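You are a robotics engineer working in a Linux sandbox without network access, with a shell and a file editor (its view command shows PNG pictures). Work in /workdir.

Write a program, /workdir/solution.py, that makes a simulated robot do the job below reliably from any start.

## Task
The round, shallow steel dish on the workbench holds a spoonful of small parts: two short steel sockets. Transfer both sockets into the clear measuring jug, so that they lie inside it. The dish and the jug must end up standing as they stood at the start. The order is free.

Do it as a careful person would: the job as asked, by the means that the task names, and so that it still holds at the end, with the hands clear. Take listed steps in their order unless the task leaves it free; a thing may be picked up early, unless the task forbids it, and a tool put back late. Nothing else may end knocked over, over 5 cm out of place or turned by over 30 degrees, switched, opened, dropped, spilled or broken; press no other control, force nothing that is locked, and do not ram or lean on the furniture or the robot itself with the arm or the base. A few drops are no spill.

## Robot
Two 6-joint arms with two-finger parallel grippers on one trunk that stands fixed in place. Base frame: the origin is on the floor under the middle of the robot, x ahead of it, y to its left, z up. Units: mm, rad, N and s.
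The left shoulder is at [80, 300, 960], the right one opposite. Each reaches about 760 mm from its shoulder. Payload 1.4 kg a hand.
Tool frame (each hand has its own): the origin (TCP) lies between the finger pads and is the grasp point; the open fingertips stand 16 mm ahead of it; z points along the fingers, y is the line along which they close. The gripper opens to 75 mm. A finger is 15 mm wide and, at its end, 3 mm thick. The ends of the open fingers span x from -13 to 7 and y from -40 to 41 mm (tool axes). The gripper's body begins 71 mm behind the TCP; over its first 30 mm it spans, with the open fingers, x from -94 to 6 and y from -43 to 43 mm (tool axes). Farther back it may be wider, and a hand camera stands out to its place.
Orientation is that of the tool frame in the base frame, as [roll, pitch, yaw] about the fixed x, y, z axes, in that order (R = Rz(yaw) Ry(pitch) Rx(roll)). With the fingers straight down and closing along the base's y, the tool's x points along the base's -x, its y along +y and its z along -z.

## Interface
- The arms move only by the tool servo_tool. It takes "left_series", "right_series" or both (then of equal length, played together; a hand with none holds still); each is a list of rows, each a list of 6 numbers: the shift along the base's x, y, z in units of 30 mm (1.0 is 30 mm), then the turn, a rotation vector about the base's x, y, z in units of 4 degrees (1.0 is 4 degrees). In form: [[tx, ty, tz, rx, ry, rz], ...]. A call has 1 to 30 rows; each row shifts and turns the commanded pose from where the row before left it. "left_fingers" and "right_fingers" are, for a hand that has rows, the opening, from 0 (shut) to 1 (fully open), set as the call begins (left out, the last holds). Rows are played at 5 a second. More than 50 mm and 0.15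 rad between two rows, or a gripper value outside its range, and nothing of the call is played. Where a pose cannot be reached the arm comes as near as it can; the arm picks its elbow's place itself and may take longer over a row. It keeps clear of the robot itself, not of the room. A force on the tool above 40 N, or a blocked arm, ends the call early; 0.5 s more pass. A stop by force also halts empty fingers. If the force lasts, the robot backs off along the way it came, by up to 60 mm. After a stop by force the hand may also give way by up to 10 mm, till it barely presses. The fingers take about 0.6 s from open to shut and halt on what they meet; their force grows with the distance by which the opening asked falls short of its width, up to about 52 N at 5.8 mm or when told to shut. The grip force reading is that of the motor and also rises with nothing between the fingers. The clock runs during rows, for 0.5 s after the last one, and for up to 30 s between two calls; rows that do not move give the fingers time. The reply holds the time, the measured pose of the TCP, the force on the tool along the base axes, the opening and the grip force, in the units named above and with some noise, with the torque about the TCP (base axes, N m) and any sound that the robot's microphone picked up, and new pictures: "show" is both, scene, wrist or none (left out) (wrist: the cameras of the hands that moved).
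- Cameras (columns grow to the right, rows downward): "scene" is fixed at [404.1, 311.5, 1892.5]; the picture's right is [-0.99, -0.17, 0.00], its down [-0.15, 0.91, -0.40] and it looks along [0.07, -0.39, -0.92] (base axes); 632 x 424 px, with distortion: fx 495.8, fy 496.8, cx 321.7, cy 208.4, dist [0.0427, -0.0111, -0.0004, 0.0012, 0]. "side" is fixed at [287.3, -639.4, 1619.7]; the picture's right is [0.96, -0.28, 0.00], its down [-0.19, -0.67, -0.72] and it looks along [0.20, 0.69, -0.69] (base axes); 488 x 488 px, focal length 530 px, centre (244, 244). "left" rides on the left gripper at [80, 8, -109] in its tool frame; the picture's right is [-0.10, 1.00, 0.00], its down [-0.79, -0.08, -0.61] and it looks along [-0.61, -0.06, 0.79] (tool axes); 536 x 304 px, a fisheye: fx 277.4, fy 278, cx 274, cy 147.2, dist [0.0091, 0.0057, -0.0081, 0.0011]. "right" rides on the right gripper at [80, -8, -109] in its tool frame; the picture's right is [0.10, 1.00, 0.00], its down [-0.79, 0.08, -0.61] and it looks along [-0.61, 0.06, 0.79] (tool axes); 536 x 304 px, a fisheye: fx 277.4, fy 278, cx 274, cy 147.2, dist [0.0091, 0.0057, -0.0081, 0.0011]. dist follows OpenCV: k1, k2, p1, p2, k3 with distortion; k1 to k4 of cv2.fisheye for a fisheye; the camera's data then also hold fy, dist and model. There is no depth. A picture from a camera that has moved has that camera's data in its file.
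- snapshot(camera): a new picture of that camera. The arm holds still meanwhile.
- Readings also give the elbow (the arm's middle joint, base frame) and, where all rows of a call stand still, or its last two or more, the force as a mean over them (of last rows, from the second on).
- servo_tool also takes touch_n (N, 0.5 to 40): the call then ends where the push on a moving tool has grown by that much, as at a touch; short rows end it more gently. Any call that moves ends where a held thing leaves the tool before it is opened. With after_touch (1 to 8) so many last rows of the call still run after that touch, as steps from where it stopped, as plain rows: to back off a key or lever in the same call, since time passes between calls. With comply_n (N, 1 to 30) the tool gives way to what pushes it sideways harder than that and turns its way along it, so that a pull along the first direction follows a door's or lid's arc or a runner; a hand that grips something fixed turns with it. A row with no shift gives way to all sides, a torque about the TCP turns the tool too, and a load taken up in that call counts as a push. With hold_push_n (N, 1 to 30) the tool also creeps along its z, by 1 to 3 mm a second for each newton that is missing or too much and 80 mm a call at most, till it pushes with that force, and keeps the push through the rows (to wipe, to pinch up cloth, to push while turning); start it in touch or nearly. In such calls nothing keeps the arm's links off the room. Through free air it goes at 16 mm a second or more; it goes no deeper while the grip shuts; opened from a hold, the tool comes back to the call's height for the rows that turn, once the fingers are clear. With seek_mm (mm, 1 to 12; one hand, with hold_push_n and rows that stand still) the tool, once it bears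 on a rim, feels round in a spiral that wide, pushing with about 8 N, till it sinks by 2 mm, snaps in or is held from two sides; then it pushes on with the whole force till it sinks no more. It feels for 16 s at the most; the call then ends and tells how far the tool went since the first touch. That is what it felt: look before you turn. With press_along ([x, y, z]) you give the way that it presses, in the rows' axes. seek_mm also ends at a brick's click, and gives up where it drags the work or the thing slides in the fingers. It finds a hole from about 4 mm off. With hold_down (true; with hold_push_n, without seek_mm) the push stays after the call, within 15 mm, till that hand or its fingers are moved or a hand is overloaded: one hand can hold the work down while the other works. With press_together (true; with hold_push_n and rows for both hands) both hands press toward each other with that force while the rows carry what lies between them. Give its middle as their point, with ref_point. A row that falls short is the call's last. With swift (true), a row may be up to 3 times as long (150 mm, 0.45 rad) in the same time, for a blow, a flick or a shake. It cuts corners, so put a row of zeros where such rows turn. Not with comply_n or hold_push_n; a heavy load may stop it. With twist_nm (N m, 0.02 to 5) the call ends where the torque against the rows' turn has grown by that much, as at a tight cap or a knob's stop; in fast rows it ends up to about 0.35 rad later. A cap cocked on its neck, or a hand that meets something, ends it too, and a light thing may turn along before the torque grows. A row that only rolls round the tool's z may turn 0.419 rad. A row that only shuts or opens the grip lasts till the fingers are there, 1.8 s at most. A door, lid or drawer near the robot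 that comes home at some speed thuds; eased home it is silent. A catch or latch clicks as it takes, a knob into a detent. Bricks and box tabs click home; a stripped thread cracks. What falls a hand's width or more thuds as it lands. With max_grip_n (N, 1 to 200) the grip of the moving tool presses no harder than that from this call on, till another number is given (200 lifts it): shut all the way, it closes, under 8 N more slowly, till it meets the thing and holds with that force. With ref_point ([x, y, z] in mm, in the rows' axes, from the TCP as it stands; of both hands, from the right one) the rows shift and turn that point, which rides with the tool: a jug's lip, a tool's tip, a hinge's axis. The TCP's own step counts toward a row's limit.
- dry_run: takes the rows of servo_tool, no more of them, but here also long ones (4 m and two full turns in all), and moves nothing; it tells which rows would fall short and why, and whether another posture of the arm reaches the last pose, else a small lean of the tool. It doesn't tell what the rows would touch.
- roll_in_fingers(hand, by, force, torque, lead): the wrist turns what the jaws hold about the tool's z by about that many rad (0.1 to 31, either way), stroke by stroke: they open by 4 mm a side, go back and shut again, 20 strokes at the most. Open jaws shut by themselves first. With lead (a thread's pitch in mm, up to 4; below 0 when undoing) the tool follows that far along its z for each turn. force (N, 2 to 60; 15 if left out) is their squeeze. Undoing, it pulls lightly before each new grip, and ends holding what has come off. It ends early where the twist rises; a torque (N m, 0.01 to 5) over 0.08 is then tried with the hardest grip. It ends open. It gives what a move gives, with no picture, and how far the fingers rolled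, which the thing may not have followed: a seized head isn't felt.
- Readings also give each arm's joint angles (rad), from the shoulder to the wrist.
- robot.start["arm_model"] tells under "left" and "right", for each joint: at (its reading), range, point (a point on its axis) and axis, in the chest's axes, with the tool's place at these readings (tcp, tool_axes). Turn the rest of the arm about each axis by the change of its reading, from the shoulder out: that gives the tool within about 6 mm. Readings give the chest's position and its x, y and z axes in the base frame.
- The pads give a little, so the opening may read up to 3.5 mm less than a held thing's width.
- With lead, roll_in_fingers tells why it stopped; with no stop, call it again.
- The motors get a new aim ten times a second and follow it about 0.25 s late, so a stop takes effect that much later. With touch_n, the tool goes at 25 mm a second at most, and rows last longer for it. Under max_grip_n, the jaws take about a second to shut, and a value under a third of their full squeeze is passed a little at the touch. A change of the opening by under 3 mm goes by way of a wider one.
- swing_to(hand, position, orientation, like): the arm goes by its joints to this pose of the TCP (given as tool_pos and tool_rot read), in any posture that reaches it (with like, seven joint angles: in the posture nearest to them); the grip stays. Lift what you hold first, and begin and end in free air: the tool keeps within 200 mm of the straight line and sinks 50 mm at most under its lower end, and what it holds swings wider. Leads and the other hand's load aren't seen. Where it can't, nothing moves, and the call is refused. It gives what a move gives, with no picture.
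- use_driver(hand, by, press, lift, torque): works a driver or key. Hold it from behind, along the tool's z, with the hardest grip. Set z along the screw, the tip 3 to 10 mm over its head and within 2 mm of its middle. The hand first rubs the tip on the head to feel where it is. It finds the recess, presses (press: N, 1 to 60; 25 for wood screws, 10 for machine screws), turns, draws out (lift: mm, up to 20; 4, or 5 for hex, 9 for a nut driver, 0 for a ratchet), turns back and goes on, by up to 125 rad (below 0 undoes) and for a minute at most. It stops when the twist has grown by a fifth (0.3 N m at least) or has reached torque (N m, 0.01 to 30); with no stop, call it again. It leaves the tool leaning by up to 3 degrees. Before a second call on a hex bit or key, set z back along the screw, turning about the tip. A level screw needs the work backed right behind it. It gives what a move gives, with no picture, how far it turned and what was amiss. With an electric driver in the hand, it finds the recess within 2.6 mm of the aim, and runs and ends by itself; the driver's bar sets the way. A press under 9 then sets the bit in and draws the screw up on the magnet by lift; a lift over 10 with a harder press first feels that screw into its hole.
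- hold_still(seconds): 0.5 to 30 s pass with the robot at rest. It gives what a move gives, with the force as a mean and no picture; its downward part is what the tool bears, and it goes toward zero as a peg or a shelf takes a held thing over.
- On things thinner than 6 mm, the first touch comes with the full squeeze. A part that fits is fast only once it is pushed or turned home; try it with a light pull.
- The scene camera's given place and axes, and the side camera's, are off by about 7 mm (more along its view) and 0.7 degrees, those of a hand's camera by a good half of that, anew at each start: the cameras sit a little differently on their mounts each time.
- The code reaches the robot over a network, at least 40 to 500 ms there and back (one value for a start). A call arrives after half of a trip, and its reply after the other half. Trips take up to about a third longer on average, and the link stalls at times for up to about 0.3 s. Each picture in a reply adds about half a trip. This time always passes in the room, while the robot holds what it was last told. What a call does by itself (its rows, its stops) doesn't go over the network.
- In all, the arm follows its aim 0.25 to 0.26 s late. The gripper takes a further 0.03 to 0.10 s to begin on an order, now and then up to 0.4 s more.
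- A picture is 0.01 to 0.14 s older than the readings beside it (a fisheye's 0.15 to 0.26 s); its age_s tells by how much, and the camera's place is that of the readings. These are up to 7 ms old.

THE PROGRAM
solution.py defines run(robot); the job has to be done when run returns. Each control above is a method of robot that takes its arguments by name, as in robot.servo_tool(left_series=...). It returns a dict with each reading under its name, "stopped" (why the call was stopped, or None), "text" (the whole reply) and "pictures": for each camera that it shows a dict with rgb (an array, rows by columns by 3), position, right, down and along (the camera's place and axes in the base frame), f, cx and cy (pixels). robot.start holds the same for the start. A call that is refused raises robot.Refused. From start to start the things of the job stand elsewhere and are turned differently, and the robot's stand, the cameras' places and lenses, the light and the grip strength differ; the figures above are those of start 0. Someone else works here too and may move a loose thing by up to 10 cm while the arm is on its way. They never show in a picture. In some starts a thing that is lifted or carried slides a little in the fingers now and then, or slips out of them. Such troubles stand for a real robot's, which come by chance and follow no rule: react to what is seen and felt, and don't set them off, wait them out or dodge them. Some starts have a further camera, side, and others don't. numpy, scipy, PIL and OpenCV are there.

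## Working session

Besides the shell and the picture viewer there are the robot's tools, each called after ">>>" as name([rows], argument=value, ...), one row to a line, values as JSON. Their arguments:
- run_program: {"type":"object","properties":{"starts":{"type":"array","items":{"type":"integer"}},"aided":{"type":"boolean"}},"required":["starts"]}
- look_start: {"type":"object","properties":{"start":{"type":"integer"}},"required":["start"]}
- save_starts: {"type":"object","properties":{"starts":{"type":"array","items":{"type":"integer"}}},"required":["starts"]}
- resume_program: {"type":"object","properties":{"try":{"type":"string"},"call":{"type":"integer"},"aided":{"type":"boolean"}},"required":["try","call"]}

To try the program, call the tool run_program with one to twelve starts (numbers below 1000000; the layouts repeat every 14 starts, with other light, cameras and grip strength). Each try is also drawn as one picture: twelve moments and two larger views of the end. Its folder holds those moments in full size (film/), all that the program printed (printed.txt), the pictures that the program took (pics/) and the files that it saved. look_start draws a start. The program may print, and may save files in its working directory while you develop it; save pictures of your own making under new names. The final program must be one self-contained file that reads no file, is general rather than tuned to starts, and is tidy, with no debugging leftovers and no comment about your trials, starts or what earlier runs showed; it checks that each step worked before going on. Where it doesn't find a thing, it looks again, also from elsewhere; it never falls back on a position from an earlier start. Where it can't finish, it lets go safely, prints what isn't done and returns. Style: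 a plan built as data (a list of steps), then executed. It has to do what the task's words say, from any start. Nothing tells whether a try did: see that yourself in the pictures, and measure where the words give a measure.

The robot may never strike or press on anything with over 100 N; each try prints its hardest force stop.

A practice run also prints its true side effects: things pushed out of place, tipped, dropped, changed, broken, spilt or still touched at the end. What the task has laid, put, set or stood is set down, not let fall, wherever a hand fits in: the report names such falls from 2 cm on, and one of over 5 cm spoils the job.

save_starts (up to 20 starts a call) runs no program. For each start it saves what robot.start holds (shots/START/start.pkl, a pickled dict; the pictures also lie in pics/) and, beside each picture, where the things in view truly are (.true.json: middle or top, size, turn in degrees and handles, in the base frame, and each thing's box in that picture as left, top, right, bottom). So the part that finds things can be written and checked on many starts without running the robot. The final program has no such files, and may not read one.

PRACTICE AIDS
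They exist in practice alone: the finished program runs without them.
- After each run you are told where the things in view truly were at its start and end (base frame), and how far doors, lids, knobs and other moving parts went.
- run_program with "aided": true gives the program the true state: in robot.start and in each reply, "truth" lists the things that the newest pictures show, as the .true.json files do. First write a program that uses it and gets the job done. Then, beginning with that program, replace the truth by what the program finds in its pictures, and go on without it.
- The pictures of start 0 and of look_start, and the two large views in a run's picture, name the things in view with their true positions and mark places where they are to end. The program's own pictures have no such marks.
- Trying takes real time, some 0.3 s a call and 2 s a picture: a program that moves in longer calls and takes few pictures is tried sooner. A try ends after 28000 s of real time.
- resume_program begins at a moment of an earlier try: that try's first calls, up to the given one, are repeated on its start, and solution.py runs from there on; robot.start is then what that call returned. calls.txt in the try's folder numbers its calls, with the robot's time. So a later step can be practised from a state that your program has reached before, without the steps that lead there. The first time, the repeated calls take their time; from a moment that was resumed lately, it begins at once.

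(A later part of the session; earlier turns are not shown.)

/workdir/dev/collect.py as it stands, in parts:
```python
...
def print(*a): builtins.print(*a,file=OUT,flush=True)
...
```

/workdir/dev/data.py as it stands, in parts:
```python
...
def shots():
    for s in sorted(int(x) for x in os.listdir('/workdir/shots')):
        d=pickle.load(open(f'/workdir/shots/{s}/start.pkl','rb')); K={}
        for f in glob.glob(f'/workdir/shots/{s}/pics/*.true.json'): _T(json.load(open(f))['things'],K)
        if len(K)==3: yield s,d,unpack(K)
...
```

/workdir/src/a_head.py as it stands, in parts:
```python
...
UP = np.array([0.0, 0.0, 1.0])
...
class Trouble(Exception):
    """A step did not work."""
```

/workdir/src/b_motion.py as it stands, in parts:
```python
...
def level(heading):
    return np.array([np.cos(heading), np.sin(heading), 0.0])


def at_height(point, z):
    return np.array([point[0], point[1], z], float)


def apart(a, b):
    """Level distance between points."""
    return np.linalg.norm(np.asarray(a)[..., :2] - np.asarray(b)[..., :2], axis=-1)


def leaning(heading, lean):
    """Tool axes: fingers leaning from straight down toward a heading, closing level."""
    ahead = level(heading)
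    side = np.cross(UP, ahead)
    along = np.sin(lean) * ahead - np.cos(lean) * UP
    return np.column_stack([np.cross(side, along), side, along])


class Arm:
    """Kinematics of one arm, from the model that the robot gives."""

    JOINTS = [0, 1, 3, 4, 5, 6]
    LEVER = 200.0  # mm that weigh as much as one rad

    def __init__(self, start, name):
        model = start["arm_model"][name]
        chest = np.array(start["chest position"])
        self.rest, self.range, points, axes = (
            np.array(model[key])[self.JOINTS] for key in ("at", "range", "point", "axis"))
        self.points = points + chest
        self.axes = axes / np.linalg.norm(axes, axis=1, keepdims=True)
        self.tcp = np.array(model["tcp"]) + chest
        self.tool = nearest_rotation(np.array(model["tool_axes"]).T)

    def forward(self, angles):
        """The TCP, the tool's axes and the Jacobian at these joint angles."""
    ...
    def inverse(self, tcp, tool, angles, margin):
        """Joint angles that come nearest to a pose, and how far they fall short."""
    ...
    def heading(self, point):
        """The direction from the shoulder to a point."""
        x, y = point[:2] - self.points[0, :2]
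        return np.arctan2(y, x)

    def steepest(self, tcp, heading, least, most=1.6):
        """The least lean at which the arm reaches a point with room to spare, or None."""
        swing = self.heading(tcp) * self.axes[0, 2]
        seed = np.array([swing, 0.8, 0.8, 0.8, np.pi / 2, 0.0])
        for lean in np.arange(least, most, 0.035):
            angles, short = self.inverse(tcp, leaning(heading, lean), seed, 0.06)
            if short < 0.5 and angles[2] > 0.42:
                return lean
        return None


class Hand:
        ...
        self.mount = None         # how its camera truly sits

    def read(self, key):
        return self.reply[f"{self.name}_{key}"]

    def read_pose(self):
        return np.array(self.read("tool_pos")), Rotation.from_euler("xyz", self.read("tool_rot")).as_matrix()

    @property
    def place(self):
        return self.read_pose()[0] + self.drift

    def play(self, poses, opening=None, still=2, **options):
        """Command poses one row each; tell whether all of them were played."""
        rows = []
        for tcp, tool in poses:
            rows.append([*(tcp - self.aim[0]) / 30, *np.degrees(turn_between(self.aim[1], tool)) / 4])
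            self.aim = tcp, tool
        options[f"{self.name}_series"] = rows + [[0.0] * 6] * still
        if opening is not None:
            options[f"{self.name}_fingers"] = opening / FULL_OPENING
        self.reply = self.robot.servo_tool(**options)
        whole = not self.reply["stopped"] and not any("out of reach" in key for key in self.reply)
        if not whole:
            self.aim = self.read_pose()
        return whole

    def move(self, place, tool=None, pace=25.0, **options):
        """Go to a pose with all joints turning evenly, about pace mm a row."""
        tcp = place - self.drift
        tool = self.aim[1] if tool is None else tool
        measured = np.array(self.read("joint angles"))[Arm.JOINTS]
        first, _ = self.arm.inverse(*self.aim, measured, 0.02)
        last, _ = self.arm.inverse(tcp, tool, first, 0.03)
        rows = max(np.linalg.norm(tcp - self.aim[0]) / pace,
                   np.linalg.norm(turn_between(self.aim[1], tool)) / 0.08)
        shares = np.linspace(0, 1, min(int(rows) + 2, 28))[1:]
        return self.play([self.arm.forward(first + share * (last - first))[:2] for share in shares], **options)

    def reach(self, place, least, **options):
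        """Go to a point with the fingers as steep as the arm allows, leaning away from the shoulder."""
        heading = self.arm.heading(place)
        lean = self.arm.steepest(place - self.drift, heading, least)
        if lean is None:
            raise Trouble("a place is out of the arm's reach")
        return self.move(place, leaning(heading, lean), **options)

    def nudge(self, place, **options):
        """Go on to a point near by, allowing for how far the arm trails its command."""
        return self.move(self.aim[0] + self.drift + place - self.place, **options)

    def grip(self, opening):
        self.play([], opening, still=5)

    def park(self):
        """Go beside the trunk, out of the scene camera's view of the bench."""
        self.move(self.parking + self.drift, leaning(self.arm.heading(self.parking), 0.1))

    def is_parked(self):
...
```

```bash
cd /workdir && ls runs/012_start4/film runs/012_start4/pics; cat runs/011_start4/trace.txt | cut -c1-250
```

```text
runs/012_start4/film:
00_0s.png
01_9s.png
02_17s.png
03_30s.png
04_38s.png
05_45s.png
06_54s.png
07_62s.png
08_75s.png
09_82s.png
10_89s.png
11_94s.png

runs/012_start4/pics:
000_left.json
000_left.png
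000_right.json
000_right.png
000_scene.json
000_scene.png
000_side.json
000_side.png
006_scene.json
006_scene.png
008_left.json
008_left.png
010_left.json
010_left.png
011_left.json
011_left.png
018_scene.json
018_scene.png
019_scene.json
019_scene.png
027_scene.json
027_scene.png
029_left.json
029_left.png
031_left.json
031_left.png
032_left.json
032_left.png
039_scene.json
039_scene.png
040_scene.json
040_scene.png
045_scene.json
045_scene.png
   clear_hands r 1.7 at [ 376.9 -297.2  948.3] trail [-1.6  0.8 -6.1] lean 1 F [-1.0, 0.2, -1.7] gap 75.1   [([589.0, 95.0, 908.0], 0), ([589.0, 145.0, 908.0], 0)]
   clear_hands r 4.6 at [ 274.8 -449.5  989.3] trail [-0.2  0.5 -0.7] lean 6 F [3.0, -2.3, 1.7] gap 75.1   [([589.0, 95.0, 908.0], 0), ([589.0, 145.0, 908.0], 0)]
   clear_hands l 6.4 at [378.5 299.7 947.1] trail [-1.1  0.2 -8.1] lean 1 F [0.4, -0.3, -1.5] gap 75.2   [([589.0, 95.0, 908.0], 0), ([589.0, 145.0, 908.0], 0)]
   clear_hands l 9.2 at [274.9 451.1 987.2] trail [-0.1  1.1 -2.8] lean 6 F [3.5, 2.3, 1.5] gap 75.2   [([589.0, 95.0, 908.0], 0), ([589.0, 145.0, 908.0], 0)]
survey {'dish': [0.9300000071525574, 0.28999999165534973], 'jug': 0.94} drift [0. 0. 0.]
   dish [613. 129. 922.] jug [ 639. -154.  885.] in 0
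   look_into_dish l 13.9 at [ 374.7  203.8 1020.9] trail [-0.6  1.2  0.9] lean 20 F [-0.2, 0.6, 0.3] gap 75.2   [([589.0, 95.0, 908.0], 0), ([589.0, 145.0, 908.0], 0)]
   look_into_dish l 16.7 at [546.8 151.5 985.2] trail [0.7 1.8 0.2] lean 24 F [-9.7, 3.1, -4.8] gap 75.2   [([589.0, 95.0, 908.0], 0), ([589.0, 145.0, 908.0], 0)]
look_into_dish {'score': 0.49, 'share': 0.69, 'socks': [([604.0, 103.5, 894.0], 1.45, 0.94, 0.3499999940395355), ([602.5, 154.5, 894.0], 1.13, 0.84, 0.27000001072883606)]} drift [  5.4  15.6 -13.9]
   grasp [598.  155.7 915.8] 48.0 9.9 swing 0.0
   close_in l 18.9 at [563.3 164.9 966.4] trail [-0.9  0.1 -9.4] lean 28 F [3.7, -0.4, 0.7] gap 48.0   [([589.0, 95.0, 908.0], 0), ([589.0, 145.0, 908.0], 0)]
   close_in l 21.1 at [583.3 159.6 956.1] trail [-2.1  0.5  3.3] lean 28 F [-4.7, 1.7, -2.1] gap 48.0   [([589.0, 95.0, 908.0], 0), ([589.0, 145.0, 908.0], 0)]
close_in {'score': 0.65, 'share': 0.76, 'gone': [(0.8, 0.83), (0.9, 1.0), (0.85, 0.88), (0.91, 1.0)]} drift [ 9.  14.3 -9. ]
   grip l 22.8 at [584.9 158.8 950.2] trail [0. 0. 0.] lean 28 F [10.5, -4.0, 2.6] gap 48.0 STOP stopped in row 3 (left hand): the force on the tool changed by as much as was asked; the commanded pose now lies on the row's line, as far along as the t
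TROUBLE grip the fingers came down on something
   withdraw l 24.6 at [585.  159.5 949.6] trail [ 0.1  0.7 -0.6] lean 28 F [5.8, -2.0, 2.2] gap 48.0   [([589.0, 95.0, 908.0], 0), ([589.0, 145.0, 908.0], 0)]
   withdraw l 26.8 at [579.2 161.8 988.7] trail [ 3.6 -0.5 -4.7] lean 28 F [-3.0, 0.4, -3.6] gap 48.0   [([589.0, 95.0, 908.0], 0), ([589.0, 145.0, 908.0], 0)]
   withdraw l 29.8 at [ 380.3  217.5 1025.8] trail [1.4 2.3 5.8] lean 20 F [5.2, -0.2, 3.1] gap 48.0   [([589.0, 95.0, 908.0], 0), ([589.0, 145.0, 908.0], 0)]
   withdraw l 33.4 at [285.5 467.4 984.3] trail [1.5 3.1 3.3] lean 6 F [3.1, 1.4, 1.6] gap 48.0   [([589.0, 95.0, 908.0], 0), ([589.0, 145.0, 908.0], 0)]
survey {'dish': [0.9300000071525574, 0.2800000011920929], 'jug': 0.94, 'change': 0.02} drift [ 9.  14.3 -9. ]
   dish [613. 129. 922.] jug [ 639. -154.  885.] in 0
   look_into_dish l 38.3 at [ 372.3  203.1 1025. ] trail [-2.9  0.6  5. ] lean 20 F [-1.5, 0.2, -0.5] gap 75.1   [([589.0, 95.0, 908.0], 0), ([589.0, 145.0, 908.0], 0)]
   look_into_dish l 41.1 at [545.4 148.3 994.5] trail [-0.7 -1.4  9.5] lean 24 F [-12.2, 2.5, -5.7] gap 75.1   [([589.0, 95.0, 908.0], 0), ([589.0, 145.0, 908.0], 0)]
look_into_dish {'score': 0.57, 'share': 0.69, 'socks': [([602.5, 102.0, 894.0], 1.4, 0.83, 0.3799999952316284), ([602.5, 153.0, 894.0], 1.17, 0.88, 0.27000001072883606)]} drift [  3.8  13.3 -20.1]
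   grasp [598.  154.2 915.8] 48.0 10.8 swing 0.0
   close_in l 43.5 at [561.7 162.9 975.1] trail [-2.5 -0.5 -0.8] lean 28 F [0.2, -0.8, -0.2] gap 47.9   [([589.0, 95.0, 908.0], 0), ([589.0, 145.0, 908.0], 0)]
   close_in l 45.8 at [583.1 157.3 964.2] trail [-2.3 -0.4 11.4] lean 28 F [-2.1, 1.0, 0.5] gap 47.9   [([589.0, 95.0, 908.0], 0), ([589.0, 145.0, 908.0], 0)]
close_in {'score': 0.68, 'share': 0.78, 'gone': [(0.93, 1.0), (0.89, 1.0), (0.87, 0.98), (0.94, 1.0)]} drift [ 8.7 13.5 -9.4]
   grip l 49.5 at [600.  155.1 916.9] trail [-0.2  0.5 12.5] lean 28 F [0.1, -0.9, 0.8] gap 47.9   [([589.0, 95.0, 908.0], 0), ([589.0, 145.0, 908.0], 0)]
   grip l 50.8 at [600.1 154.3 920.4] trail [0. 0. 0.] lean 29 F [6.1, -1.9, 2.5] gap 47.9 STOP stopped in row 2 (left hand): the force on the tool changed by as much as was asked; the commanded pose now lies on the row's line, as far along as the to
   grip l 53.0 at [599.3 153.6 915. ] trail [-0.8 -0.7 -5.4] lean 29 F [-1.9, 0.5, -0.2] gap 20.3   [([589.0, 95.0, 908.0], 0), ([592.0, 148.0, 909.0], 3)]
   lift l 55.5 at [597.5 153.8 973.4] trail [ 1.2 -0.9  3.5] lean 29 F [-10.5, 2.8, -2.8] gap 20.3   [([589.0, 95.0, 908.0], 0), ([561.0, 157.0, 920.0], 5)]
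   lift l 56.7 at [584.5 156.3 930.7] trail [0. 0. 0.] lean 23 F [5.9, -3.2, -0.5] gap 20.3 STOP stopped in row 1 (left hand): the force on the tool passed its limit at 40 N (the readings are from after the stop); the commanded pose is now the measur
   carry l 63.0 at [ 632.4 -143.9 1097.9] trail [ 5.2  0.9 12.9] lean 84 F [2.9, -3.1, 0.8] gap 20.3   [([591.0, 88.0, 908.0], 0), ([637.0, -149.0, 1079.0], 59)]
carry {'jug': 0.62} drift [ 8.7 13.5 -9.4]
   release l 66.0 at [ 629.  -145.8 1041.7] trail [ 7.1 -0.2  2.6] lean 84 F [9.2, -7.3, 1.4] gap 20.3   [([591.0, 88.0, 908.0], 0), ([640.0, -155.0, 1028.0], 59)]
   release l 67.9 at [ 628.2 -145.7 1045.4] trail [ 6.3 -0.1  6.3] lean 84 F [6.3, -4.3, 1.6] gap 38.2  thud [([591.0, 88.0, 908.0], 0), ([618.0, -141.0, 898.0], 180)]
   withdraw l 70.2 at [ 629.7 -144.7 1118.1] trail [ 1.5  1.  22.7] lean 84 F [-5.4, 4.8, 0.0] gap 38.2   [([591.0, 88.0, 908.0], 0), ([618.0, -141.0, 898.0], 180)]
   withdraw l 74.6 at [ 326.    94.9 1137.1] trail [ 5.9 -2.1 19. ] lean 26 F [1.5, -2.0, 4.7] gap 38.2   [([591.0, 88.0, 908.0], 0), ([618.0, -141.0, 898.0], 180)]
   withdraw l 79.2 at [288.7 465.1 996.4] trail [ 5.   1.6 15.8] lean 6 F [3.6, 2.1, 2.0] gap 38.2   [([591.0, 88.0, 908.0], 0), ([618.0, -141.0, 898.0], 180)]
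confirm {'dish': [0.9300000071525574, 0.28999999165534973], 'jug': 0.84, 'change': 0.59} drift [ 8.7 13.5 -9.4]
   dish [613. 129. 922.] jug [ 638. -153.  885.] in 1
   look_into_dish l 83.7 at [ 376.8  202.8 1036. ] trail [ 1.6  0.3 16. ] lean 20 F [-1.3, 1.0, -1.5] gap 74.9   [([591.0, 88.0, 908.0], 0), ([618.0, -141.0, 898.0], 180)]
   look_into_dish l 86.5 at [549.2 148.1 999.7] trail [ 3.1 -1.6 14.7] lean 24 F [-8.8, 3.0, -5.5] gap 74.9   [([591.0, 88.0, 908.0], 0), ([618.0, -141.0, 898.0], 180)]
look_into_dish {'score': 0.67, 'share': 0.78, 'socks': [([605.5, 96.0, 894.0], 1.65, 0.98, 0.4099999964237213)]} drift [  8.4  12.2 -13.8]
   grasp [601.3 101.8 915.6] 48.0 6.2 swing -0.01
   close_in l 88.9 at [572.6 115.8 981.5] trail [4.  1.7 5.9] lean 32 F [7.6, -2.5, 3.0] gap 48.1   [([591.0, 88.0, 908.0], 0), ([618.0, -141.0, 898.0], 180)]
   close_in l 91.0 at [590.4 108.6 970.7] trail [ 1.3  2.2 18.2] lean 32 F [-8.2, 3.0, -3.6] gap 48.1   [([591.0, 88.0, 908.0], 0), ([618.0, -141.0, 898.0], 180)]
close_in {'score': 0.63, 'share': 0.73, 'gone': [(0.98, 1.0), (0.98, 1.0)]} drift [ 16.   17.3 -11.7]
   grip l 92.8 at [594.6 108.8 960.9] trail [0. 0. 0.] lean 34 F [-6.4, 3.4, -3.9] gap 48.1 STOP stopped in row 3 (left hand): the force on the tool changed by as much as was asked; the commanded pose now lies on the row's line, as far along as the t
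TROUBLE grip the fingers came down on something
   withdraw l 95.1 at [ 584.3  113.5 1014.4] trail [-1.  1. 10.] lean 34 F [-5.5, 2.3, -2.4] gap 48.1   [([591.0, 88.0, 908.0], 0), ([618.0, -141.0, 898.0], 180)]
   withdraw l 98.3 at [ 373.8  187.7 1027.8] trail [ 2.9 -1.8  7.8] lean 20 F [3.6, -1.3, 3.7] gap 48.1   [([591.0, 88.0, 908.0], 0), ([618.0, -141.0, 898.0], 180)]
   withdraw l 102.1 at [292.1 466.6 983.7] trail [ 1.1 -0.7  5.4] lean 6 F [2.7, 0.5, 0.7] gap 48.1   [([591.0, 88.0, 908.0], 0), ([618.0, -141.0, 898.0], 180)]
survey {'dish': [0.9300000071525574, 0.28999999165534973], 'jug': 0.81, 'change': 0.02} drift [ 16.   17.3 -11.7]
   dish [613. 129. 922.] jug [ 638. -153.  885.] in 1
   look_into_dish l 106.8 at [ 372.8  203.  1025. ] trail [-2.5  0.4  5. ] lean 20 F [-1.4, 1.1, 0.1] gap 75.2   [([591.0, 88.0, 908.0], 0), ([618.0, -141.0, 898.0], 180)]
   look_into_dish l 109.6 at [545.1 146.8 993. ] trail [-1.  -2.9  8. ] lean 24 F [-8.3, 3.0, -4.9] gap 75.2   [([591.0, 88.0, 908.0], 0), ([618.0, -141.0, 898.0], 180)]
look_into_dish {'score': 0.71, 'share': 0.84, 'socks': [([605.5, 96.0, 894.0], 1.66, 0.99, 0.4099999964237213)]} drift [11.1 10.9 -8.4]
   grasp [601.9 101.6 915.7] 48.0 6.2 swing -0.01
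   close_in l 112.1 at [567.8 115.5 984.5] trail [-1.3  1.7  8.8] lean 30 F [-5.5, 2.5, -3.2] gap 47.9   [([591.0, 88.0, 908.0], 0), ([618.0, -141.0, 898.0], 180)]
   close_in l 114.2 at [589.7 106.3 960.6] trail [-0.1  0.1  7.9] lean 30 F [-10.2, 5.3, -4.1] gap 47.9   [([591.0, 88.0, 908.0], 0), ([618.0, -141.0, 898.0], 180)]
close_in {'score': 0.54, 'share': 0.74, 'gone': [(0.98, 1.0), (0.99, 1.0)]} drift [  9.9  19.8 -18.4]
   grip l 116.7 at [594.9 105.1 932.2] trail [0. 0. 0.] lean 31 F [7.8, -2.6, 2.9] gap 47.9 STOP stopped in row 6 (left hand): the force on the tool changed by as much as was asked; the commanded pose now lies on the row's line, as far along as the t
TROUBLE grip the fingers came down on something
   withdraw l 118.5 at [594.8 105.2 931.9] trail [-0.1  0.1 -0.3] lean 31 F [5.8, -2.7, 2.7] gap 47.9   [([591.0, 88.0, 908.0], 0), ([618.0, -141.0, 898.0], 180)]
   withdraw l 120.7 at [577.6 112.6 967.3] trail [-0.3  0.4 -3.9] lean 31 F [8.2, -2.9, 2.7] gap 47.9   [([591.0, 88.0, 908.0], 0), ([618.0, -141.0, 898.0], 180)]
   withdraw l 124.0 at [ 371.6  185.9 1025.2] trail [ 1.4 -1.8  5.2] lean 20 F [4.6, -1.1, 4.5] gap 47.9   [([591.0, 88.0, 908.0], 0), ([618.0, -141.0, 898.0], 180)]
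   withdraw l 127.8 at [288.2 469.8 973.8] trail [3.3 0.  2.2] lean 6 F [2.8, 1.2, 1.4] gap 47.9   [([591.0, 88.0, 908.0], 0), ([618.0, -141.0, 898.0], 180)]
survey {'dish': [0.9300000071525574, 0.28999999165534973], 'jug': 0.82, 'change': 0.02} drift [  9.9  19.8 -18.4]
   dish [612. 129. 922.] jug [ 638. -153.  885.] in 1
   look_into_dish l 132.7 at [ 372.4  203.2 1023.8] trail [-2.8  0.8  3.8] lean 20 F [-3.1, 1.2, -2.3] gap 75.0   [([591.0, 88.0, 908.0], 0), ([618.0, -141.0, 898.0], 180)]
   look_into_dish l 135.7 at [541.5 149.9 979.3] trail [-3.6  0.1 -5.7] lean 24 F [4.5, -0.5, -0.2] gap 75.0   [([591.0, 88.0, 908.0], 0), ([618.0, -141.0, 898.0], 180)]
look_into_dish {'score': 0.56, 'share': 0.69, 'socks': [([604.5, 96.0, 894.0], 1.69, 1.0, 0.41999998688697815)]} drift [  3.1  13.4 -15.5]
   grasp [600.3 101.8 915.6] 48.0 6.2 swing -0.01
   close_in l 138.2 at [567.9 114.8 976.2] trail [0.3 0.6 0.6] lean 32 F [0.9, 0.5, 0.1] gap 47.9   [([591.0, 88.0, 908.0], 0), ([618.0, -141.0, 898.0], 180)]
   close_in l 140.3 at [587.2 108.3 965.3] trail [-0.9  1.9 12.8] lean 32 F [-2.1, 0.5, 1.9] gap 47.9   [([591.0, 88.0, 908.0], 0), ([618.0, -141.0, 898.0], 180)]
close_in {'score': 0.62, 'share': 0.72, 'gone': [(0.98, 1.0), (0.99, 1.0)]} drift [ 14.5  17.8 -11.4]
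   grip l 142.3 at [592.  106.6 952.9] trail [0. 0. 0.] lean 33 F [-4.9, 1.8, -2.6] gap 47.9 STOP stopped in row 4 (left hand): the force on the tool changed by as much as was asked; the commanded pose now lies on the row's line, as far along as the 
TROUBLE grip the fingers came down on something
   withdraw l 144.1 at [591.2 106.7 955.6] trail [-0.8  0.1  2.7] lean 33 F [-5.3, 3.7, -1.7] gap 47.9   [([591.0, 88.0, 908.0], 0), ([618.0, -141.0, 898.0], 180)]
   withdraw l 146.3 at [580.1 111.6 979.6] trail [ -1.9   1.1 -19.7] lean 33 F [0.0, 0.5, -4.1] gap 47.9   [([591.0, 88.0, 908.0], 0), ([618.0, -141.0, 898.0], 180)]
   withdraw l 149.6 at [ 372.2  186.7 1022.8] trail [ 1.9 -0.9  2.8] lean 20 F [4.0, -1.5, 3.3] gap 47.9   [([591.0, 88.0, 908.0], 0), ([618.0, -141.0, 898.0], 180)]
   withdraw l 153.4 at [290.  468.6 977.3] trail [ 0.5  0.8 -1.3] lean 6 F [3.2, 2.3, 1.7] gap 47.9   [([591.0, 88.0, 908.0], 0), ([618.0, -141.0, 898.0], 180)]
survey {'dish': [0.9300000071525574, 0.28999999165534973], 'jug': 0.81, 'change': 0.02} drift [ 14.5  17.8 -11.4]
   dish [613. 129. 922.] jug [ 638. -153.  885.] in 1
   look_into_dish l 158.2 at [ 373.1  203.4 1019.2] trail [-2.2  0.9 -0.8] lean 20 F [-2.6, 1.9, -0.8] gap 75.4   [([591.0, 88.0, 908.0], 0), ([618.0, -141.0, 898.0], 180)]
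   look_into_dish l 161.0 at [545.9 146.  985. ] trail [-0.3 -3.7  0. ] lean 24 F [-8.1, 1.9, -5.7] gap 75.4   [([591.0, 88.0, 908.0], 0), ([618.0, -141.0, 898.0], 180)]
look_into_dish {'score': 0.62, 'share': 0.76, 'socks': [([605.5, 96.0, 894.0], 1.66, 1.0, 0.4099999964237213)]} drift [ 9.7 12.  -9.6]
   grasp [601.3 101.8 915.6] 48.0 6.2 swing -0.01
   close_in l 163.4 at [568.1 115.2 967.6] trail [-0.4  1.1 -8. ] lean 32 F [6.9, -2.8, 2.3] gap 48.3   [([591.0, 88.0, 908.0], 0), ([618.0, -141.0, 898.0], 180)]
   close_in l 165.5 at [588.6 106.2 956.3] trail [-0.5 -0.2  3.8] lean 32 F [-7.0, 3.0, -2.5] gap 48.3   [([591.0, 88.0, 908.0], 0), ([618.0, -141.0, 898.0], 180)]
close_in {'score': 0.63, 'share': 0.74, 'gone': [(0.98, 1.0), (0.99, 1.0)]} drift [ 15.8  17.6 -11.4]
   grip l 167.0 at [588.6 108.2 949.4] trail [0. 0. 0.] lean 31 F [4.4, -2.0, 0.9] gap 48.3 STOP stopped in row 2 (left hand): the force on the tool changed by as much as was asked; the commanded pose now lies on the row's line, as far along as the t
TROUBLE grip the fingers came down on something
   withdraw l 168.8 at [587.5 108.3 950.7] trail [-1.1  0.1  1.3] lean 31 F [-3.1, 2.7, -1.8] gap 48.3   [([591.0, 88.0, 908.0], 0), ([618.0, -141.0, 898.0], 180)]
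   withdraw l 171.0 at [ 580.7  111.3 1005.9] trail [ 1.8 -0.5 11. ] lean 32 F [-5.3, 2.2, -3.3] gap 48.3   [([591.0, 88.0, 908.0], 0), ([618.0, -141.0, 898.0], 180)]
   withdraw l 174.0 at [ 369.6  187.4 1024.7] trail [-0.7 -0.2  4.7] lean 20 F [5.5, -2.2, 3.5] gap 48.3   [([591.0, 88.0, 908.0], 0), ([618.0, -141.0, 898.0], 180)]
   withdraw l 177.8 at [291.  466.8 982.9] trail [ 0.2 -0.8  4.3] lean 6 F [1.1, 0.0, 0.2] gap 48.3   [([591.0, 88.0, 908.0], 0), ([618.0, -141.0, 898.0], 180)]
survey {'dish': [0.9300000071525574, 0.2800000011920929], 'jug': 0.81, 'change': 0.02} drift [ 15.8  17.6 -11.4]
   dish [613. 129. 922.] jug [ 638. -153.  885.] in 1
   look_into_dish l 182.6 at [ 373.4  202.8 1025.1] trail [-1.9  0.3  5.1] lean 20 F [-4.6, 2.4, -2.6] gap 74.8   [([591.0, 88.0, 908.0], 0), ([618.0, -141.0, 898.0], 180)]
   look_into_dish l 185.4 at [545.1 148.3 988.7] trail [-1.  -1.4  3.7] lean 24 F [-6.3, 2.4, -4.4] gap 74.8   [([591.0, 88.0, 908.0], 0), ([618.0, -141.0, 898.0], 180)]
look_into_dish {'score': 0.64, 'share': 0.74, 'socks': [([604.0, 96.0, 894.0], 1.66, 0.97, 0.4099999964237213)]} drift [ 9.8 12.2 -9.7]
   grasp [600.4 101.6 915.7] 48.0 5.8 swing -0.01
   close_in l 187.8 at [568.6 115.4 986. ] trail [ 0.9  1.5 10.2] lean 30 F [-7.5, 2.4, -2.7] gap 48.0   [([591.0, 88.0, 908.0], 0), ([618.0, -141.0, 898.0], 180)]
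   close_in l 189.9 at [589.7 107.3 963.1] trail [ 1.5  1.1 10.4] lean 30 F [-8.8, 4.7, -3.1] gap 48.0   [([591.0, 88.0, 908.0], 0), ([618.0, -141.0, 898.0], 180)]
close_in {'score': 0.57, 'share': 0.75, 'gone': [(0.99, 1.0), (0.99, 1.0)]} drift [ 11.1  19.6 -15. ]
   grip l 191.8 at [587.2 108.9 940.7] trail [0. 0. 0.] lean 30 F [9.2, -4.2, 3.3] gap 48.0 STOP stopped in row 3 (left hand): the force on the tool changed by as much as was asked; the commanded pose now lies on the row's line, as far along as the t
TROUBLE grip the fingers came down on something
   withdraw l 193.6 at [585.8 108.5 939.5] trail [-1.4 -0.4 -1.2] lean 30 F [8.4, -2.9, 1.8] gap 48.0   [([591.0, 88.0, 908.0], 0), ([618.0, -141.0, 898.0], 180)]
   withdraw l 195.8 at [572.3 114.2 980.1] trail [ 2.3 -0.9  0.9] lean 30 F [5.4, -2.0, 1.9] gap 48.0   [([591.0, 88.0, 908.0], 0), ([618.0, -141.0, 898.0], 180)]
   withdraw l 198.8 at [ 371.3  184.8 1027.9] trail [ 1.1 -2.8  7.9] lean 20 F [3.4, -1.2, 3.8] gap 48.0   [([591.0, 88.0, 908.0], 0), ([618.0, -141.0, 898.0], 180)]
   withdraw l 202.6 at [289.6 469.1 979.8] trail [ 3.5 -0.5  4.8] lean 6 F [3.7, 1.0, 0.7] gap 48.0   [([591.0, 88.0, 908.0], 0), ([618.0, -141.0, 898.0], 180)]
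survey {'dish': [0.9300000071525574, 0.28999999165534973], 'jug': 0.82, 'change': 0.02} drift [ 11.1  19.6 -15. ]
   dish [613. 129. 922.] jug [ 638. -153.  885.] in 1
   look_into_dish l 207.6 at [ 373.5  201.1 1026.1] trail [-1.7 -1.5  6.1] lean 20 F [-2.6, 1.3, -2.4] gap 74.8   [([591.0, 88.0, 908.0], 0), ([618.0, -141.0, 898.0], 180)]
   look_into_dish l 210.4 at [542.1 147.5 991. ] trail [-4.  -2.2  6. ] lean 24 F [-11.5, 4.6, -5.9] gap 74.8   [([591.0, 88.0, 908.0], 0), ([618.0, -141.0, 898.0], 180)]
look_into_dish {'score': 0.63, 'share': 0.8, 'socks': [([604.0, 97.5, 894.0], 1.66, 0.98, 0.4099999964237213)]} drift [  7.4  13.2 -13.7]
   grasp [599.8 103.3 915.6] 48.0 7.0 swing -0.01
   close_in l 212.8 at [567.3 115.4 976.1] trail [ 0.3 -0.2  0.5] lean 32 F [2.9, -1.7, -0.5] gap 48.3   [([591.0, 88.0, 908.0], 0), ([618.0, -141.0, 898.0], 180)]
   close_in l 214.8 at [587.1 109.  967.2] trail [-0.6  1.1 14.6] lean 32 F [2.7, -1.1, 2.4] gap 48.3   [([591.0, 88.0, 908.0], 0), ([618.0, -141.0, 898.0], 180)]
close_in {'score': 0.62, 'share': 0.74, 'gone': [(0.99, 1.0), (0.99, 1.0)]} drift [ 15.8  17.7 -10.5]
   grip l 216.3 at [587.1 110.2 970.3] trail [0. 0. 0.] lean 34 F [-6.8, 2.7, -2.3] gap 48.3 STOP stopped in row 2 (left hand): the force on the tool changed by as much as was asked; the commanded pose now lies on the row's line, as far along as the 
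TROUBLE grip the fingers came down on something
   withdraw l 218.5 at [575.8 113.5 994.3] trail [ -2.5  -0.3 -19.6] lean 34 F [1.1, -0.5, -2.5] gap 48.3   [([591.0, 88.0, 908.0], 0), ([618.0, -141.0, 898.0], 180)]
   withdraw l 221.6 at [ 370.7  185.3 1016.9] trail [ 0.4 -2.6 -3.1] lean 20 F [4.2, -2.0, 4.6] gap 48.3   [([591.0, 88.0, 908.0], 0), ([618.0, -141.0, 898.0], 180)]
   withdraw l 225.4 at [291.2 465.5 975.3] trail [ 0.4 -2.2 -4.2] lean 6 F [2.1, 1.2, 1.3] gap 48.3   [([591.0, 88.0, 908.0], 0), ([618.0, -141.0, 898.0], 180)]
survey {'dish': [0.9300000071525574, 0.2800000011920929], 'jug': 0.81, 'change': 0.02} drift [ 15.8  17.7 -10.5]
   dish [613. 129. 922.] jug [ 638. -153.  885.] in 1
```

```bash
cd /workdir && cat dev/lib.py dev/data.py | head -80; cat shots/4/pics/000_scene.true.json 2>/dev/null | head -60 || ls shots/4 shots/4/pics
```

```text
import sys,pickle,glob,time,os; sys.path.insert(0,'/workdir/dev')
from data import runs,shots; from mont import mont
DEBUG={}
for f in sorted(glob.glob('/workdir/src/[a-d]_*.py')): exec(compile(open(f).read(),f,'exec'))
np.set_printoptions(precision=1,suppress=True,linewidth=170)
class FakeRobot:
    def __init__(s,st): s.start=st
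import pickle,glob,json,os,numpy as np
def _T(lst,K):
    for n in('socket','measuring jug','steel parts dish'):
        t=[x for x in lst if x['name']==n]
        if t and (n!='socket' or len(t)==2): K[n]=t
def unpack(K):
    j=K['measuring jug'][0]; a=np.radians(j['yaw'])
    return dict(dish=np.array(K['steel parts dish'][0]['centre']),jug=np.array(j['centre'])-15*np.array([np.cos(a),np.sin(a),0]),yaw=a,socks=[(np.array(t['centre']),t.get('tilt'),t['yaw']) for t in K['socket']])
def shots():
    for s in sorted(int(x) for x in os.listdir('/workdir/shots')):
        d=pickle.load(open(f'/workdir/shots/{s}/start.pkl','rb')); K={}
        for f in glob.glob(f'/workdir/shots/{s}/pics/*.true.json'): _T(json.load(open(f))['things'],K)
        if len(K)==3: yield s,d,unpack(K)
def runs(pat='00[56]_*'):
    for d in sorted(glob.glob('/workdir/runs/'+pat),key=lambda s:int(s.split('start')[1])):
        st,L=pickle.load(open(d+'/log.pkl','rb')); K={}; _T(st['truth'],K); out=[]
        for tag,name,p,R,r in L:
            _T(r.get('truth',[]),K); out.append((tag,name,r,unpack(K)))
        if len(L)>8: yield int(d.split('start')[1]),st,out
{"time_s": 0.0, "things": [{"name": "socket", "centre": [589.0, 95.0, 908.0], "size": [26.0, 23.0, 28.0], "yaw": -180.0, "tilt": 0, "foot_top_z": [894.0, 922.0], "box": [279, 175, 289, 186]}, {"name": "measuring jug", "centre": [612.0, -165.0, 952.0], "size": [173.0, 120.0, 145.0], "yaw": 178.0, "tilt": 0, "foot_top_z": [880.0, 1025.0], "handles": [[532.0, -162.0, 960.0]], "box": [394, 137, 470, 246]}, {"name": "socket", "centre": [589.0, 145.0, 908.0], "size": [24.0, 21.0, 28.0], "yaw": -180.0, "tilt": 0, "foot_top_z": [894.0, 922.0], "box": [254, 165, 265, 180]}, {"name": "steel parts dish", "centre": [599.0, 120.0, 901.0], "size": [150.0, 146.0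, 42.0], "yaw": 180.0, "tilt": 0, "foot_top_z": [880.0, 922.0], "box": [233, 132, 313, 206]}, {"name": "vernier caliper", "centre": [695.0, 450.0, 882.0], "size": [220.0, 58.0, 4.0], "yaw": -90.0, "tilt": 0, "foot_top_z": [880.0, 884.0], "box": [79, 67, 191, 101]}, {"name": "caliper slide", "centre": [705.0, 516.0, 884.0], "moves": "slides", "axis": [0.0, -1.0, 0.0], "now": 20.0, "shut_open": [0.0, 150.0], "box": [94, 68, 119, 96]}, {"name": "sanding block", "centre": [805.0, -150.0, 895.0], "size": [110.0, 62.0, 30.0], "yaw": -100.0, "tilt": 0, "foot_top_z": [880.0, 910.0], "box": [403, 93, 467, 145]}]}
```

View /workdir/runs/012_start4/film/04_38s.png

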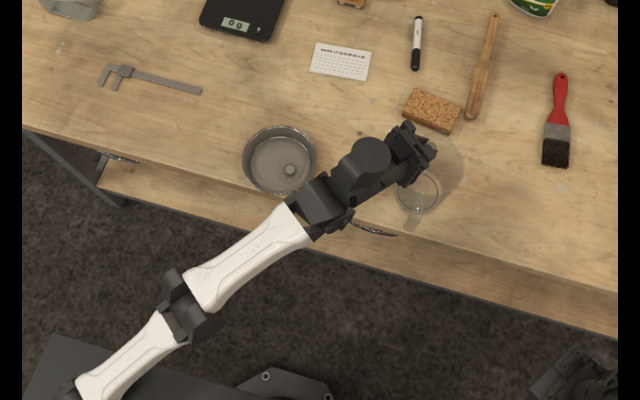

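```bash
cd /workdir && cat > dev/r1.py <<'E'
from lib import *
def lean_for(arm,tcp,heading,q4,least=0.3,most=2.0):
    seed=np.array([arm.heading(tcp)*arm.axes[0,2],0.8,0.8,0.8,np.pi/2,0])
    for lean in np.arange(least,most,0.035):
        a,s=arm.inverse(tcp,leaning(heading,lean),seed,0.06)
        if s<0.5 and a[2]>q4: return round(np.degrees(lean))
    return None
for s,d,T in shots():
    if s>=28: break
    arm=Arm(d,'left'); h=arm.heading(T['jug']); hd=arm.heading(T['dish'])
    rel=np.degrees((T['yaw']-h+np.pi)%(2*np.pi)-np.pi)
    out=[]
    for short,z in((15,1085),(25,1075),(25,1040)):
        out.append([lean_for(arm,at_height(T['jug']-short*level(h),z),h,q) for q in(0.42,0.6,0.7)])
    far=max((x[0] for x in T['socks']),key=lambda p:apart(p,arm.points[0]))
    g=[lean_for(arm,at_height(far,z),hd,0.7) for z in (917,930,980)]
    print(s,'dish',T['dish'][:2],'jug',T['jug'][:2],'R',round(apart(T['jug'],arm.points[0])),'Rr',round(apart(T['jug'],(60,-300))),'handle',round(rel),out,g)
E
cd dev && python r1.py
```

```text
0 dish [560. 220.] jug [ 571.2 -144.6] R 678 Rr 534 handle -3 [[67, 69, 69], [63, 65, 65], [59, 61, 61]] [17, 17, 23]
1 dish [620. 214.] jug [635.9 -97.7] R 700 Rr 610 handle 113 [[71, 73, 75], [67, 69, 71], [63, 65, 67]] [29, 31, 35]
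2 dish [620.  64.] jug [ 548.1 -249.7] R 735 Rr 491 handle 43 [[81, 83, 85], [77, 79, 81], [73, 75, 77]] [39, 41, 45]
3 dish [596. 220.] jug [597.6  41.4] R 596 Rr 637 handle -8 [[51, 51, 53], [47, 49, 49], [43, 43, 45]] [23, 25, 31]
4 dish [599. 120.] jug [ 627.  -165.5] R 734 Rr 583 handle -143 [[81, 83, 85], [77, 79, 81], [73, 75, 75]] [31, 31, 37]
5 dish [620. 267.] jug [553.3  84.4] R 538 Rr 625 handle -15 [[39, 41, 43], [37, 37, 39], [31, 33, 33]] [27, 29, 33]
6 dish [628. 120.] jug [ 666.2 -108. ] R 731 Rr 636 handle -53 [[79, 81, 83], [75, 77, 79], [71, 73, 75]] [37, 37, 43]
7 dish [620. 229.] jug [ 581.2 -118. ] R 668 Rr 552 handle -169 [[65, 67, 67], [61, 63, 63], [57, 59, 59]] [29, 29, 35]
8 dish [620. 244.] jug [576.7 -98.8] R 653 Rr 554 handle 79 [[61, 63, 65], [57, 59, 61], [53, 55, 57]] [29, 29, 35]
9 dish [620. 217.] jug [597.9 -18.1] R 625 Rr 607 handle 51 [[55, 57, 59], [53, 53, 55], [47, 49, 51]] [29, 31, 35]
10 dish [650. 120.] jug [ 619.1 -177.7] R 736 Rr 572 handle 143 [[81, 83, 85], [77, 79, 81], [73, 75, 77]] [41, 43, 47]
11 dish [620. 211.] jug [550.7 -53.6] R 605 Rr 549 handle 54 [[51, 53, 55], [49, 51, 51], [43, 45, 47]] [29, 31, 35]
12 dish [620. 215.] jug [ 576.6 -133.1] R 674 Rr 543 handle -56 [[65, 67, 69], [63, 63, 65], [57, 59, 61]] [29, 31, 35]
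13 dish [681. 170.] jug [ 684.3 -103.1] R 743 Rr 655 handle -62 [[83, 87, 89], [79, 81, 83], [75, 77, 79]] [45, 45, 51]
14 dish [560. 220.] jug [ 571.2 -144.6] R 678 Rr 534 handle -3 [[67, 69, 69], [63, 65, 65], [59, 61, 61]] [17, 17, 23]
15 dish [620. 214.] jug [635.9 -97.7] R 700 Rr 610 handle 113 [[71, 73, 75], [67, 69, 71], [63, 65, 67]] [29, 31, 35]
16 dish [620.  64.] jug [ 548.1 -249.7] R 735 Rr 491 handle 43 [[81, 83, 85], [77, 79, 81], [73, 75, 77]] [39, 41, 45]
17 dish [596. 220.] jug [597.6  41.4] R 597 Rr 637 handle -8 [[51, 51, 53], [47, 49, 49], [43, 43, 45]] [23, 25, 31]
18 dish [599. 120.] jug [ 627.  -165.5] R 734 Rr 583 handle -143 [[81, 83, 85], [77, 79, 81], [73, 75, 75]] [31, 31, 37]
19 dish [620. 267.] jug [553.3  84.4] R 538 Rr 625 handle -15 [[39, 41, 43], [37, 37, 39], [31, 33, 33]] [27, 29, 33]
20 dish [628. 120.] jug [ 666.2 -108. ] R 731 Rr 636 handle -53 [[79, 81, 83], [75, 77, 79], [71, 73, 75]] [37, 37, 43]
21 dish [620. 229.] jug [ 581.2 -118. ] R 668 Rr 552 handle -169 [[65, 65, 67], [61, 63, 63], [57, 59, 59]] [29, 29, 35]
22 dish [620. 244.] jug [576.7 -98.8] R 653 Rr 554 handle 79 [[61, 63, 65], [57, 59, 61], [53, 55, 57]] [29, 29, 35]
23 dish [620. 217.] jug [597.9 -18.1] R 625 Rr 607 handle 51 [[55, 57, 59], [53, 53, 55], [47, 49, 51]] [29, 31, 35]
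24 dish [650. 120.] jug [ 619.1 -177.7] R 736 Rr 572 handle 143 [[81, 83, 85], [77, 79, 81], [73, 75, 77]] [41, 43, 47]
25 dish [620. 211.] jug [550.7 -53.6] R 605 Rr 549 handle 54 [[51, 53, 55], [49, 51, 51], [43, 45, 47]] [29, 31, 35]
26 dish [620. 215.] jug [ 576.6 -133.1] R 674 Rr 543 handle -56 [[65, 67, 69], [63, 63, 65], [57, 59, 61]] [29, 31, 35]
27 dish [681. 170.] jug [ 684.3 -103.1] R 743 Rr 655 handle -62 [[83, 87, 89], [79, 81, 83], [75, 77, 79]] [45, 45, 51]
```

```bash
cd /workdir && cp solution.py dev/last_build.py && cat > solution.py <<'E'
import numpy as np
def run(robot):
    def show(t,r): print(t,r['clock'],r['left_tool_pos'],r['left_tool_rot'],r['left_joint angles'],r['left_ft_force'],r.get('stopped'))
    show('start',robot.start); print('arm_model' in robot.start)
    show('still',robot.servo_tool(left_series=[[0]*6]*5))
    show('still',robot.servo_tool(left_series=[[0]*6]*5))
    show('back 150',robot.servo_tool(left_series=[[-0.4,0.3,0.1,0,0,0]]*10+[[0]*6]*3))
    r=robot.swing_to(hand='left',position=[400,100,1080],orientation=[3.14,0.6,2.6]); show('swing',r); print(r['text'][-400:])
    show('still',robot.servo_tool(left_series=[[0]*6]*5))
    show('y+60',robot.servo_tool(left_series=[[0,0.4,0,0,0,0]]*5+[[0]*6]*3))
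    r=robot.swing_to(hand='left',position=[400,165,1080],orientation=[3.14,0.6,2.6]); show('swing',r)
E
```

```text
(no output)
```

>>> resume_program(try="012_start4", call=31, aided=true)

```text
start 4: the program ran to its end; ended at 95 s after 7 calls; force stops 1, the hardest at 40 N; side effects: socket is still touched; picture: runs/013_start4/film.png
truly, at the start (base frame, mm): socket middle [589.0, 95.0, 908.0], turned -180.0 degrees; measuring jug middle [612.0, -165.0, 952.0], turned 178.0 degrees; socket middle [589.0, 145.0, 908.0], turned -180.0 degrees; steel parts dish middle [599.0, 120.0, 901.0], turned 180.0 degrees; vernier caliper middle [695.0, 450.0, 882.0], turned -90.0 degrees; caliper slide middle [705.0, 516.0, 884.0], slid to 20.0 (shut 0.0, open 150.0); sanding block middle [805.0, -150.0, 895.0], turned -100.0 degrees
truly, at the end (base frame, mm): socket middle [405.0, 168.0, 1064.0], turned 169.0 degrees; measuring jug middle [613.0, -162.0, 952.0], turned 178.0 degrees; socket middle [602.0, -161.0, 894.0], turned -68.0 degrees; steel parts dish middle [599.0, 120.0, 901.0], turned -180.0 degrees
truly, parts that move: caliper slide slides from 0 (shut) to 150 (open) mm: 20 at the start, 20 to 20 on the way, 20 at the end; parts scale tare button slides from 0 (shut) to 2 (open) mm: -0 at the start, -0 to -0 on the way, -0 at the end; middle workbench drawer slides from 0 (shut) to 565 (open) mm: 0 at the start, 0 to 0 on the way, 0 at the end; left workbench drawer slides from 0 (shut) to 565 (open) mm: 0 at the start, 0 to 0 on the way, 0 at the end
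start 80.9 [669.4, -49.9, 1146.6] [-2.841, 1.461, 2.939] [0.524, 1.018, 0.0, 0.314, 0.344, 1.59, 0.035] [-3.1, 0.9, -2.1] stopped in row 13 (left hand): the arm was blocked; the commanded pose is now the measured one
True
still 82.9 [669.5, -49.3, 1109.5] [-2.981, 1.373, 2.801] [0.524, 0.998, 0.0, 0.421, 0.347, 1.59, 0.037] [1.9, -1.1, 0.1] stopped in row 5 (left hand): the force on the tool passed its limit at 40 N (the readings are from after the stop); the commanded pose is now the measured one
still 84.7 [669.3, -49.3, 1111.2] [-2.977, 1.377, 2.805] [0.524, 0.998, 0.0, 0.417, 0.347, 1.59, 0.035] [3.3, -3.2, 1.4] None
back 150 88.1 [550.5, 39.0, 1147.9] [-2.941, 1.382, 2.845] [0.48, 0.215, 0.0, 1.529, 0.012, 1.552, 0.035] [6.1, -3.3, 3.3] None
swing 89.5 [400.5, 99.9, 1071.5] [-3.131, 0.574, 2.611] [0.525, 0.155, 0.0, 1.349, 1.063, 1.559, -0.003] [-0.4, 1.1, -3.7] None
88.9]
right_tool_rot: [-3.141, 0.093, 2.538]
right_ft_force: [-0.4, 0.1, 0.7]
right_moment: [0.02, 0.03, -0.01]
right_finger_gap: 75.1
right_finger_force: 0.1
right_joint angles: [-0.609, 0.038, 0.0, 1.738, 1.272, 1.571, -0.003]
right_elbow: [84.0, -320.0, 1225.2]
chest position: [-0.0, 0.1, 959.9]
chest axes: [[1.0, 0.0, 0.0], [0.0, 1.0, 0.0], [0.0, 0.0, 1.0]]
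stops so far: 2, the hardest at 40 N
still 91.2 [400.5, 99.8, 1071.7] [-3.131, 0.576, 2.611] [0.527, 0.155, 0.0, 1.349, 1.063, 1.559, -0.003] [-0.3, -0.3, -2.2] None
y+60 93.6 [401.5, 159.3, 1077.5] [3.141, 0.586, 2.606] [0.365, 0.054, 0.0, 1.44, 1.068, 1.477, -0.143] [3.1, -1.3, 1.6] None
swing 94.6 [400.6, 164.7, 1076.9] [-3.14, 0.586, 2.606] [0.351, 0.045, 0.0, 1.45, 1.068, 1.468, -0.155] [2.8, -2.5, 1.0] None
```

```bash
cd /workdir && python - <<'E'
import re
p='src/b_motion.py'; s=open(p).read()
s=s.replace('''    JOINTS = [0, 1, 3, 4, 5, 6]
    LEVER = 200.0  # mm that weigh as much as one rad
''','''    JOINTS = [0, 1, 3, 4, 5, 6]
    LEVER = 200.0  # mm that weigh as much as one rad
    ELBOW = 2
    # With the elbow nearly straight, the joints' friction reads as a large force and stops the arm.
    PLANNED_BEND, LEAST_BEND = 0.75, 0.52
''')
s=s.replace('''        self.points = points + chest
''','''        self.range[self.ELBOW, 0] = self.LEAST_BEND
        self.points = points + chest
''')
s=s.replace('''    def steepest(self, tcp, heading, least, most=1.6):''','''    def steepest(self, tcp, heading, least, most=1.7):''')
s=s.replace('''short < 0.5 and angles[2] > 0.42''','''short < 0.5 and angles[self.ELBOW] > self.PLANNED_BEND''')
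old=s[s.index("        if not whole:\n            self.aim"):s.index("    def move(self")]
s=s.replace(old,'''        if not whole:  # the commanded pose is unsure now, so set it to where the hand stands
            self.aim = self.read_pose()
            self.robot.swing_to(hand=self.name, position=self.read("tool_pos"),
                                orientation=self.read("tool_rot"), like=self.read("joint angles"))
            raise Trouble(f"a move ended early: {self.reply['stopped'] or 'out of reach'}")

''')
s=s.replace('''"""Command poses one row each; tell whether all of them were played."""''','''"""Command poses, one row each."""''')
s=s.replace('''        whole = not self.reply["stopped"] and not any("out of reach" in key for key in self.reply)
        if not whole:  #''','''        if self.reply["stopped"] or any("out of reach" in key for key in self.reply):
            #''').replace("            # the commanded pose is unsure now, so set it to where the hand stands","            # The commanded pose is unsure now, so set it to where the hand stands.")
old=s[s.index("        return self.play([self.arm.forward"):s.index("    def grip(self")]
s=s.replace(old,'''        self.play([self.arm.forward(first + share * (last - first))[:2] for share in shares], **options)

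    def reach(self, place, least, heading=None, **options):
        """Go to a point with the fingers as steep as the arm allows, leaning away from the shoulder."""
        heading = self.arm.heading(place) if heading is None else heading
        lean = self.arm.steepest(place - self.drift, heading, least)
        if lean is None:
            raise Trouble("a place is out of the arm's reach")
        self.move(place, leaning(heading, lean), **options)

    def rise(self, z, **options):
        """Go straight up to a height, leaning further only as the arm needs."""
        x, y, _ = np.cross(self.aim[1][:, 1], UP)
        if self.place[2] < z - 10:
            self.reach(at_height(self.place, z), self.lean, np.arctan2(y, x), **options)

    def nudge(self, place, share=1.0, **options):
        """Go on toward a point near by, allowing for how far the arm trails its command."""
        self.move(self.aim[0] + self.drift + share * (place - self.place), **options)

''')
s=s.replace('''    def play(self, poses''','''    @property
    def lean(self):
        return np.arccos(np.clip(-self.aim[1][2, 2], -1, 1))

    def play(self, poses''')
open(p,'w').write(s)
E
sed -n 95,185p src/b_motion.py; grep -n "out of reach" -r runs/*/trace.txt runs/*/printed.txt | head -3
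```

```text
        return None


class Hand:
    """Moves one hand, in the frame in which the cameras place the things."""

    def __init__(self, robot, name):
        self.robot, self.name = robot, name
        self.arm = Arm(robot.start, name)
        self.reply = robot.start
        self.aim = self.read_pose()
        self.parking = np.array([275.0, np.sign(self.arm.points[0, 1]) * 450, 990.0])
        self.drift = np.zeros(3)  # where the TCP is seen, less where it is read
        self.twist = np.eye(3)    # the same for the tool's axes
        self.mount = None         # how its camera truly sits

    def read(self, key):
        return self.reply[f"{self.name}_{key}"]

    def read_pose(self):
        return np.array(self.read("tool_pos")), Rotation.from_euler("xyz", self.read("tool_rot")).as_matrix()

    @property
    def place(self):
        return self.read_pose()[0] + self.drift

    @property
    def lean(self):
        return np.arccos(np.clip(-self.aim[1][2, 2], -1, 1))

    def play(self, poses, opening=None, still=2, **options):
        """Command poses, one row each."""
        rows = []
        for tcp, tool in poses:
            rows.append([*(tcp - self.aim[0]) / 30, *np.degrees(turn_between(self.aim[1], tool)) / 4])
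            self.aim = tcp, tool
        options[f"{self.name}_series"] = rows + [[0.0] * 6] * still
        if opening is not None:
            options[f"{self.name}_fingers"] = opening / FULL_OPENING
        self.reply = self.robot.servo_tool(**options)
        if self.reply["stopped"] or any("out of reach" in key for key in self.reply):
            # The commanded pose is unsure now, so set it to where the hand stands.
            self.aim = self.read_pose()
            self.robot.swing_to(hand=self.name, position=self.read("tool_pos"),
                                orientation=self.read("tool_rot"), like=self.read("joint angles"))
            raise Trouble(f"a move ended early: {self.reply['stopped'] or 'out of reach'}")

    def move(self, place, tool=None, pace=25.0, **options):
        """Go to a pose with all joints turning evenly, about pace mm a row."""
        tcp = place - self.drift
        tool = self.aim[1] if tool is None else tool
        measured = np.array(self.read("joint angles"))[Arm.JOINTS]
        first, _ = self.arm.inverse(*self.aim, measured, 0.02)
        last, _ = self.arm.inverse(tcp, tool, first, 0.03)
        rows = max(np.linalg.norm(tcp - self.aim[0]) / pace,
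                   np.linalg.norm(turn_between(self.aim[1], tool)) / 0.08)
        shares = np.linspace(0, 1, min(int(rows) + 2, 28))[1:]
        self.play([self.arm.forward(first + share * (last - first))[:2] for share in shares], **options)

    def reach(self, place, least, heading=None, **options):
        """Go to a point with the fingers as steep as the arm allows, leaning away from the shoulder."""
        heading = self.arm.heading(place) if heading is None else heading
        lean = self.arm.steepest(place - self.drift, heading, least)
        if lean is None:
            raise Trouble("a place is out of the arm's reach")
        self.move(place, leaning(heading, lean), **options)

    def rise(self, z, **options):
        """Go straight up to a height, leaning further only as the arm needs."""
        x, y, _ = np.cross(self.aim[1][:, 1], UP)
        if self.place[2] < z - 10:
            self.reach(at_height(self.place, z), self.lean, np.arctan2(y, x), **options)

    def nudge(self, place, share=1.0, **options):
        """Go on toward a point near by, allowing for how far the arm trails its command."""
        self.move(self.aim[0] + self.drift + share * (place - self.place), **options)

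    def grip(self, opening):
        self.play([], opening, still=5)

    def park(self):
        """Go beside the trunk, out of the scene camera's view of the bench."""
        self.move(self.parking + self.drift, leaning(self.arm.heading(self.parking), 0.1))

    def is_parked(self):
        return np.linalg.norm(self.read_pose()[0] - self.parking) < 30
```

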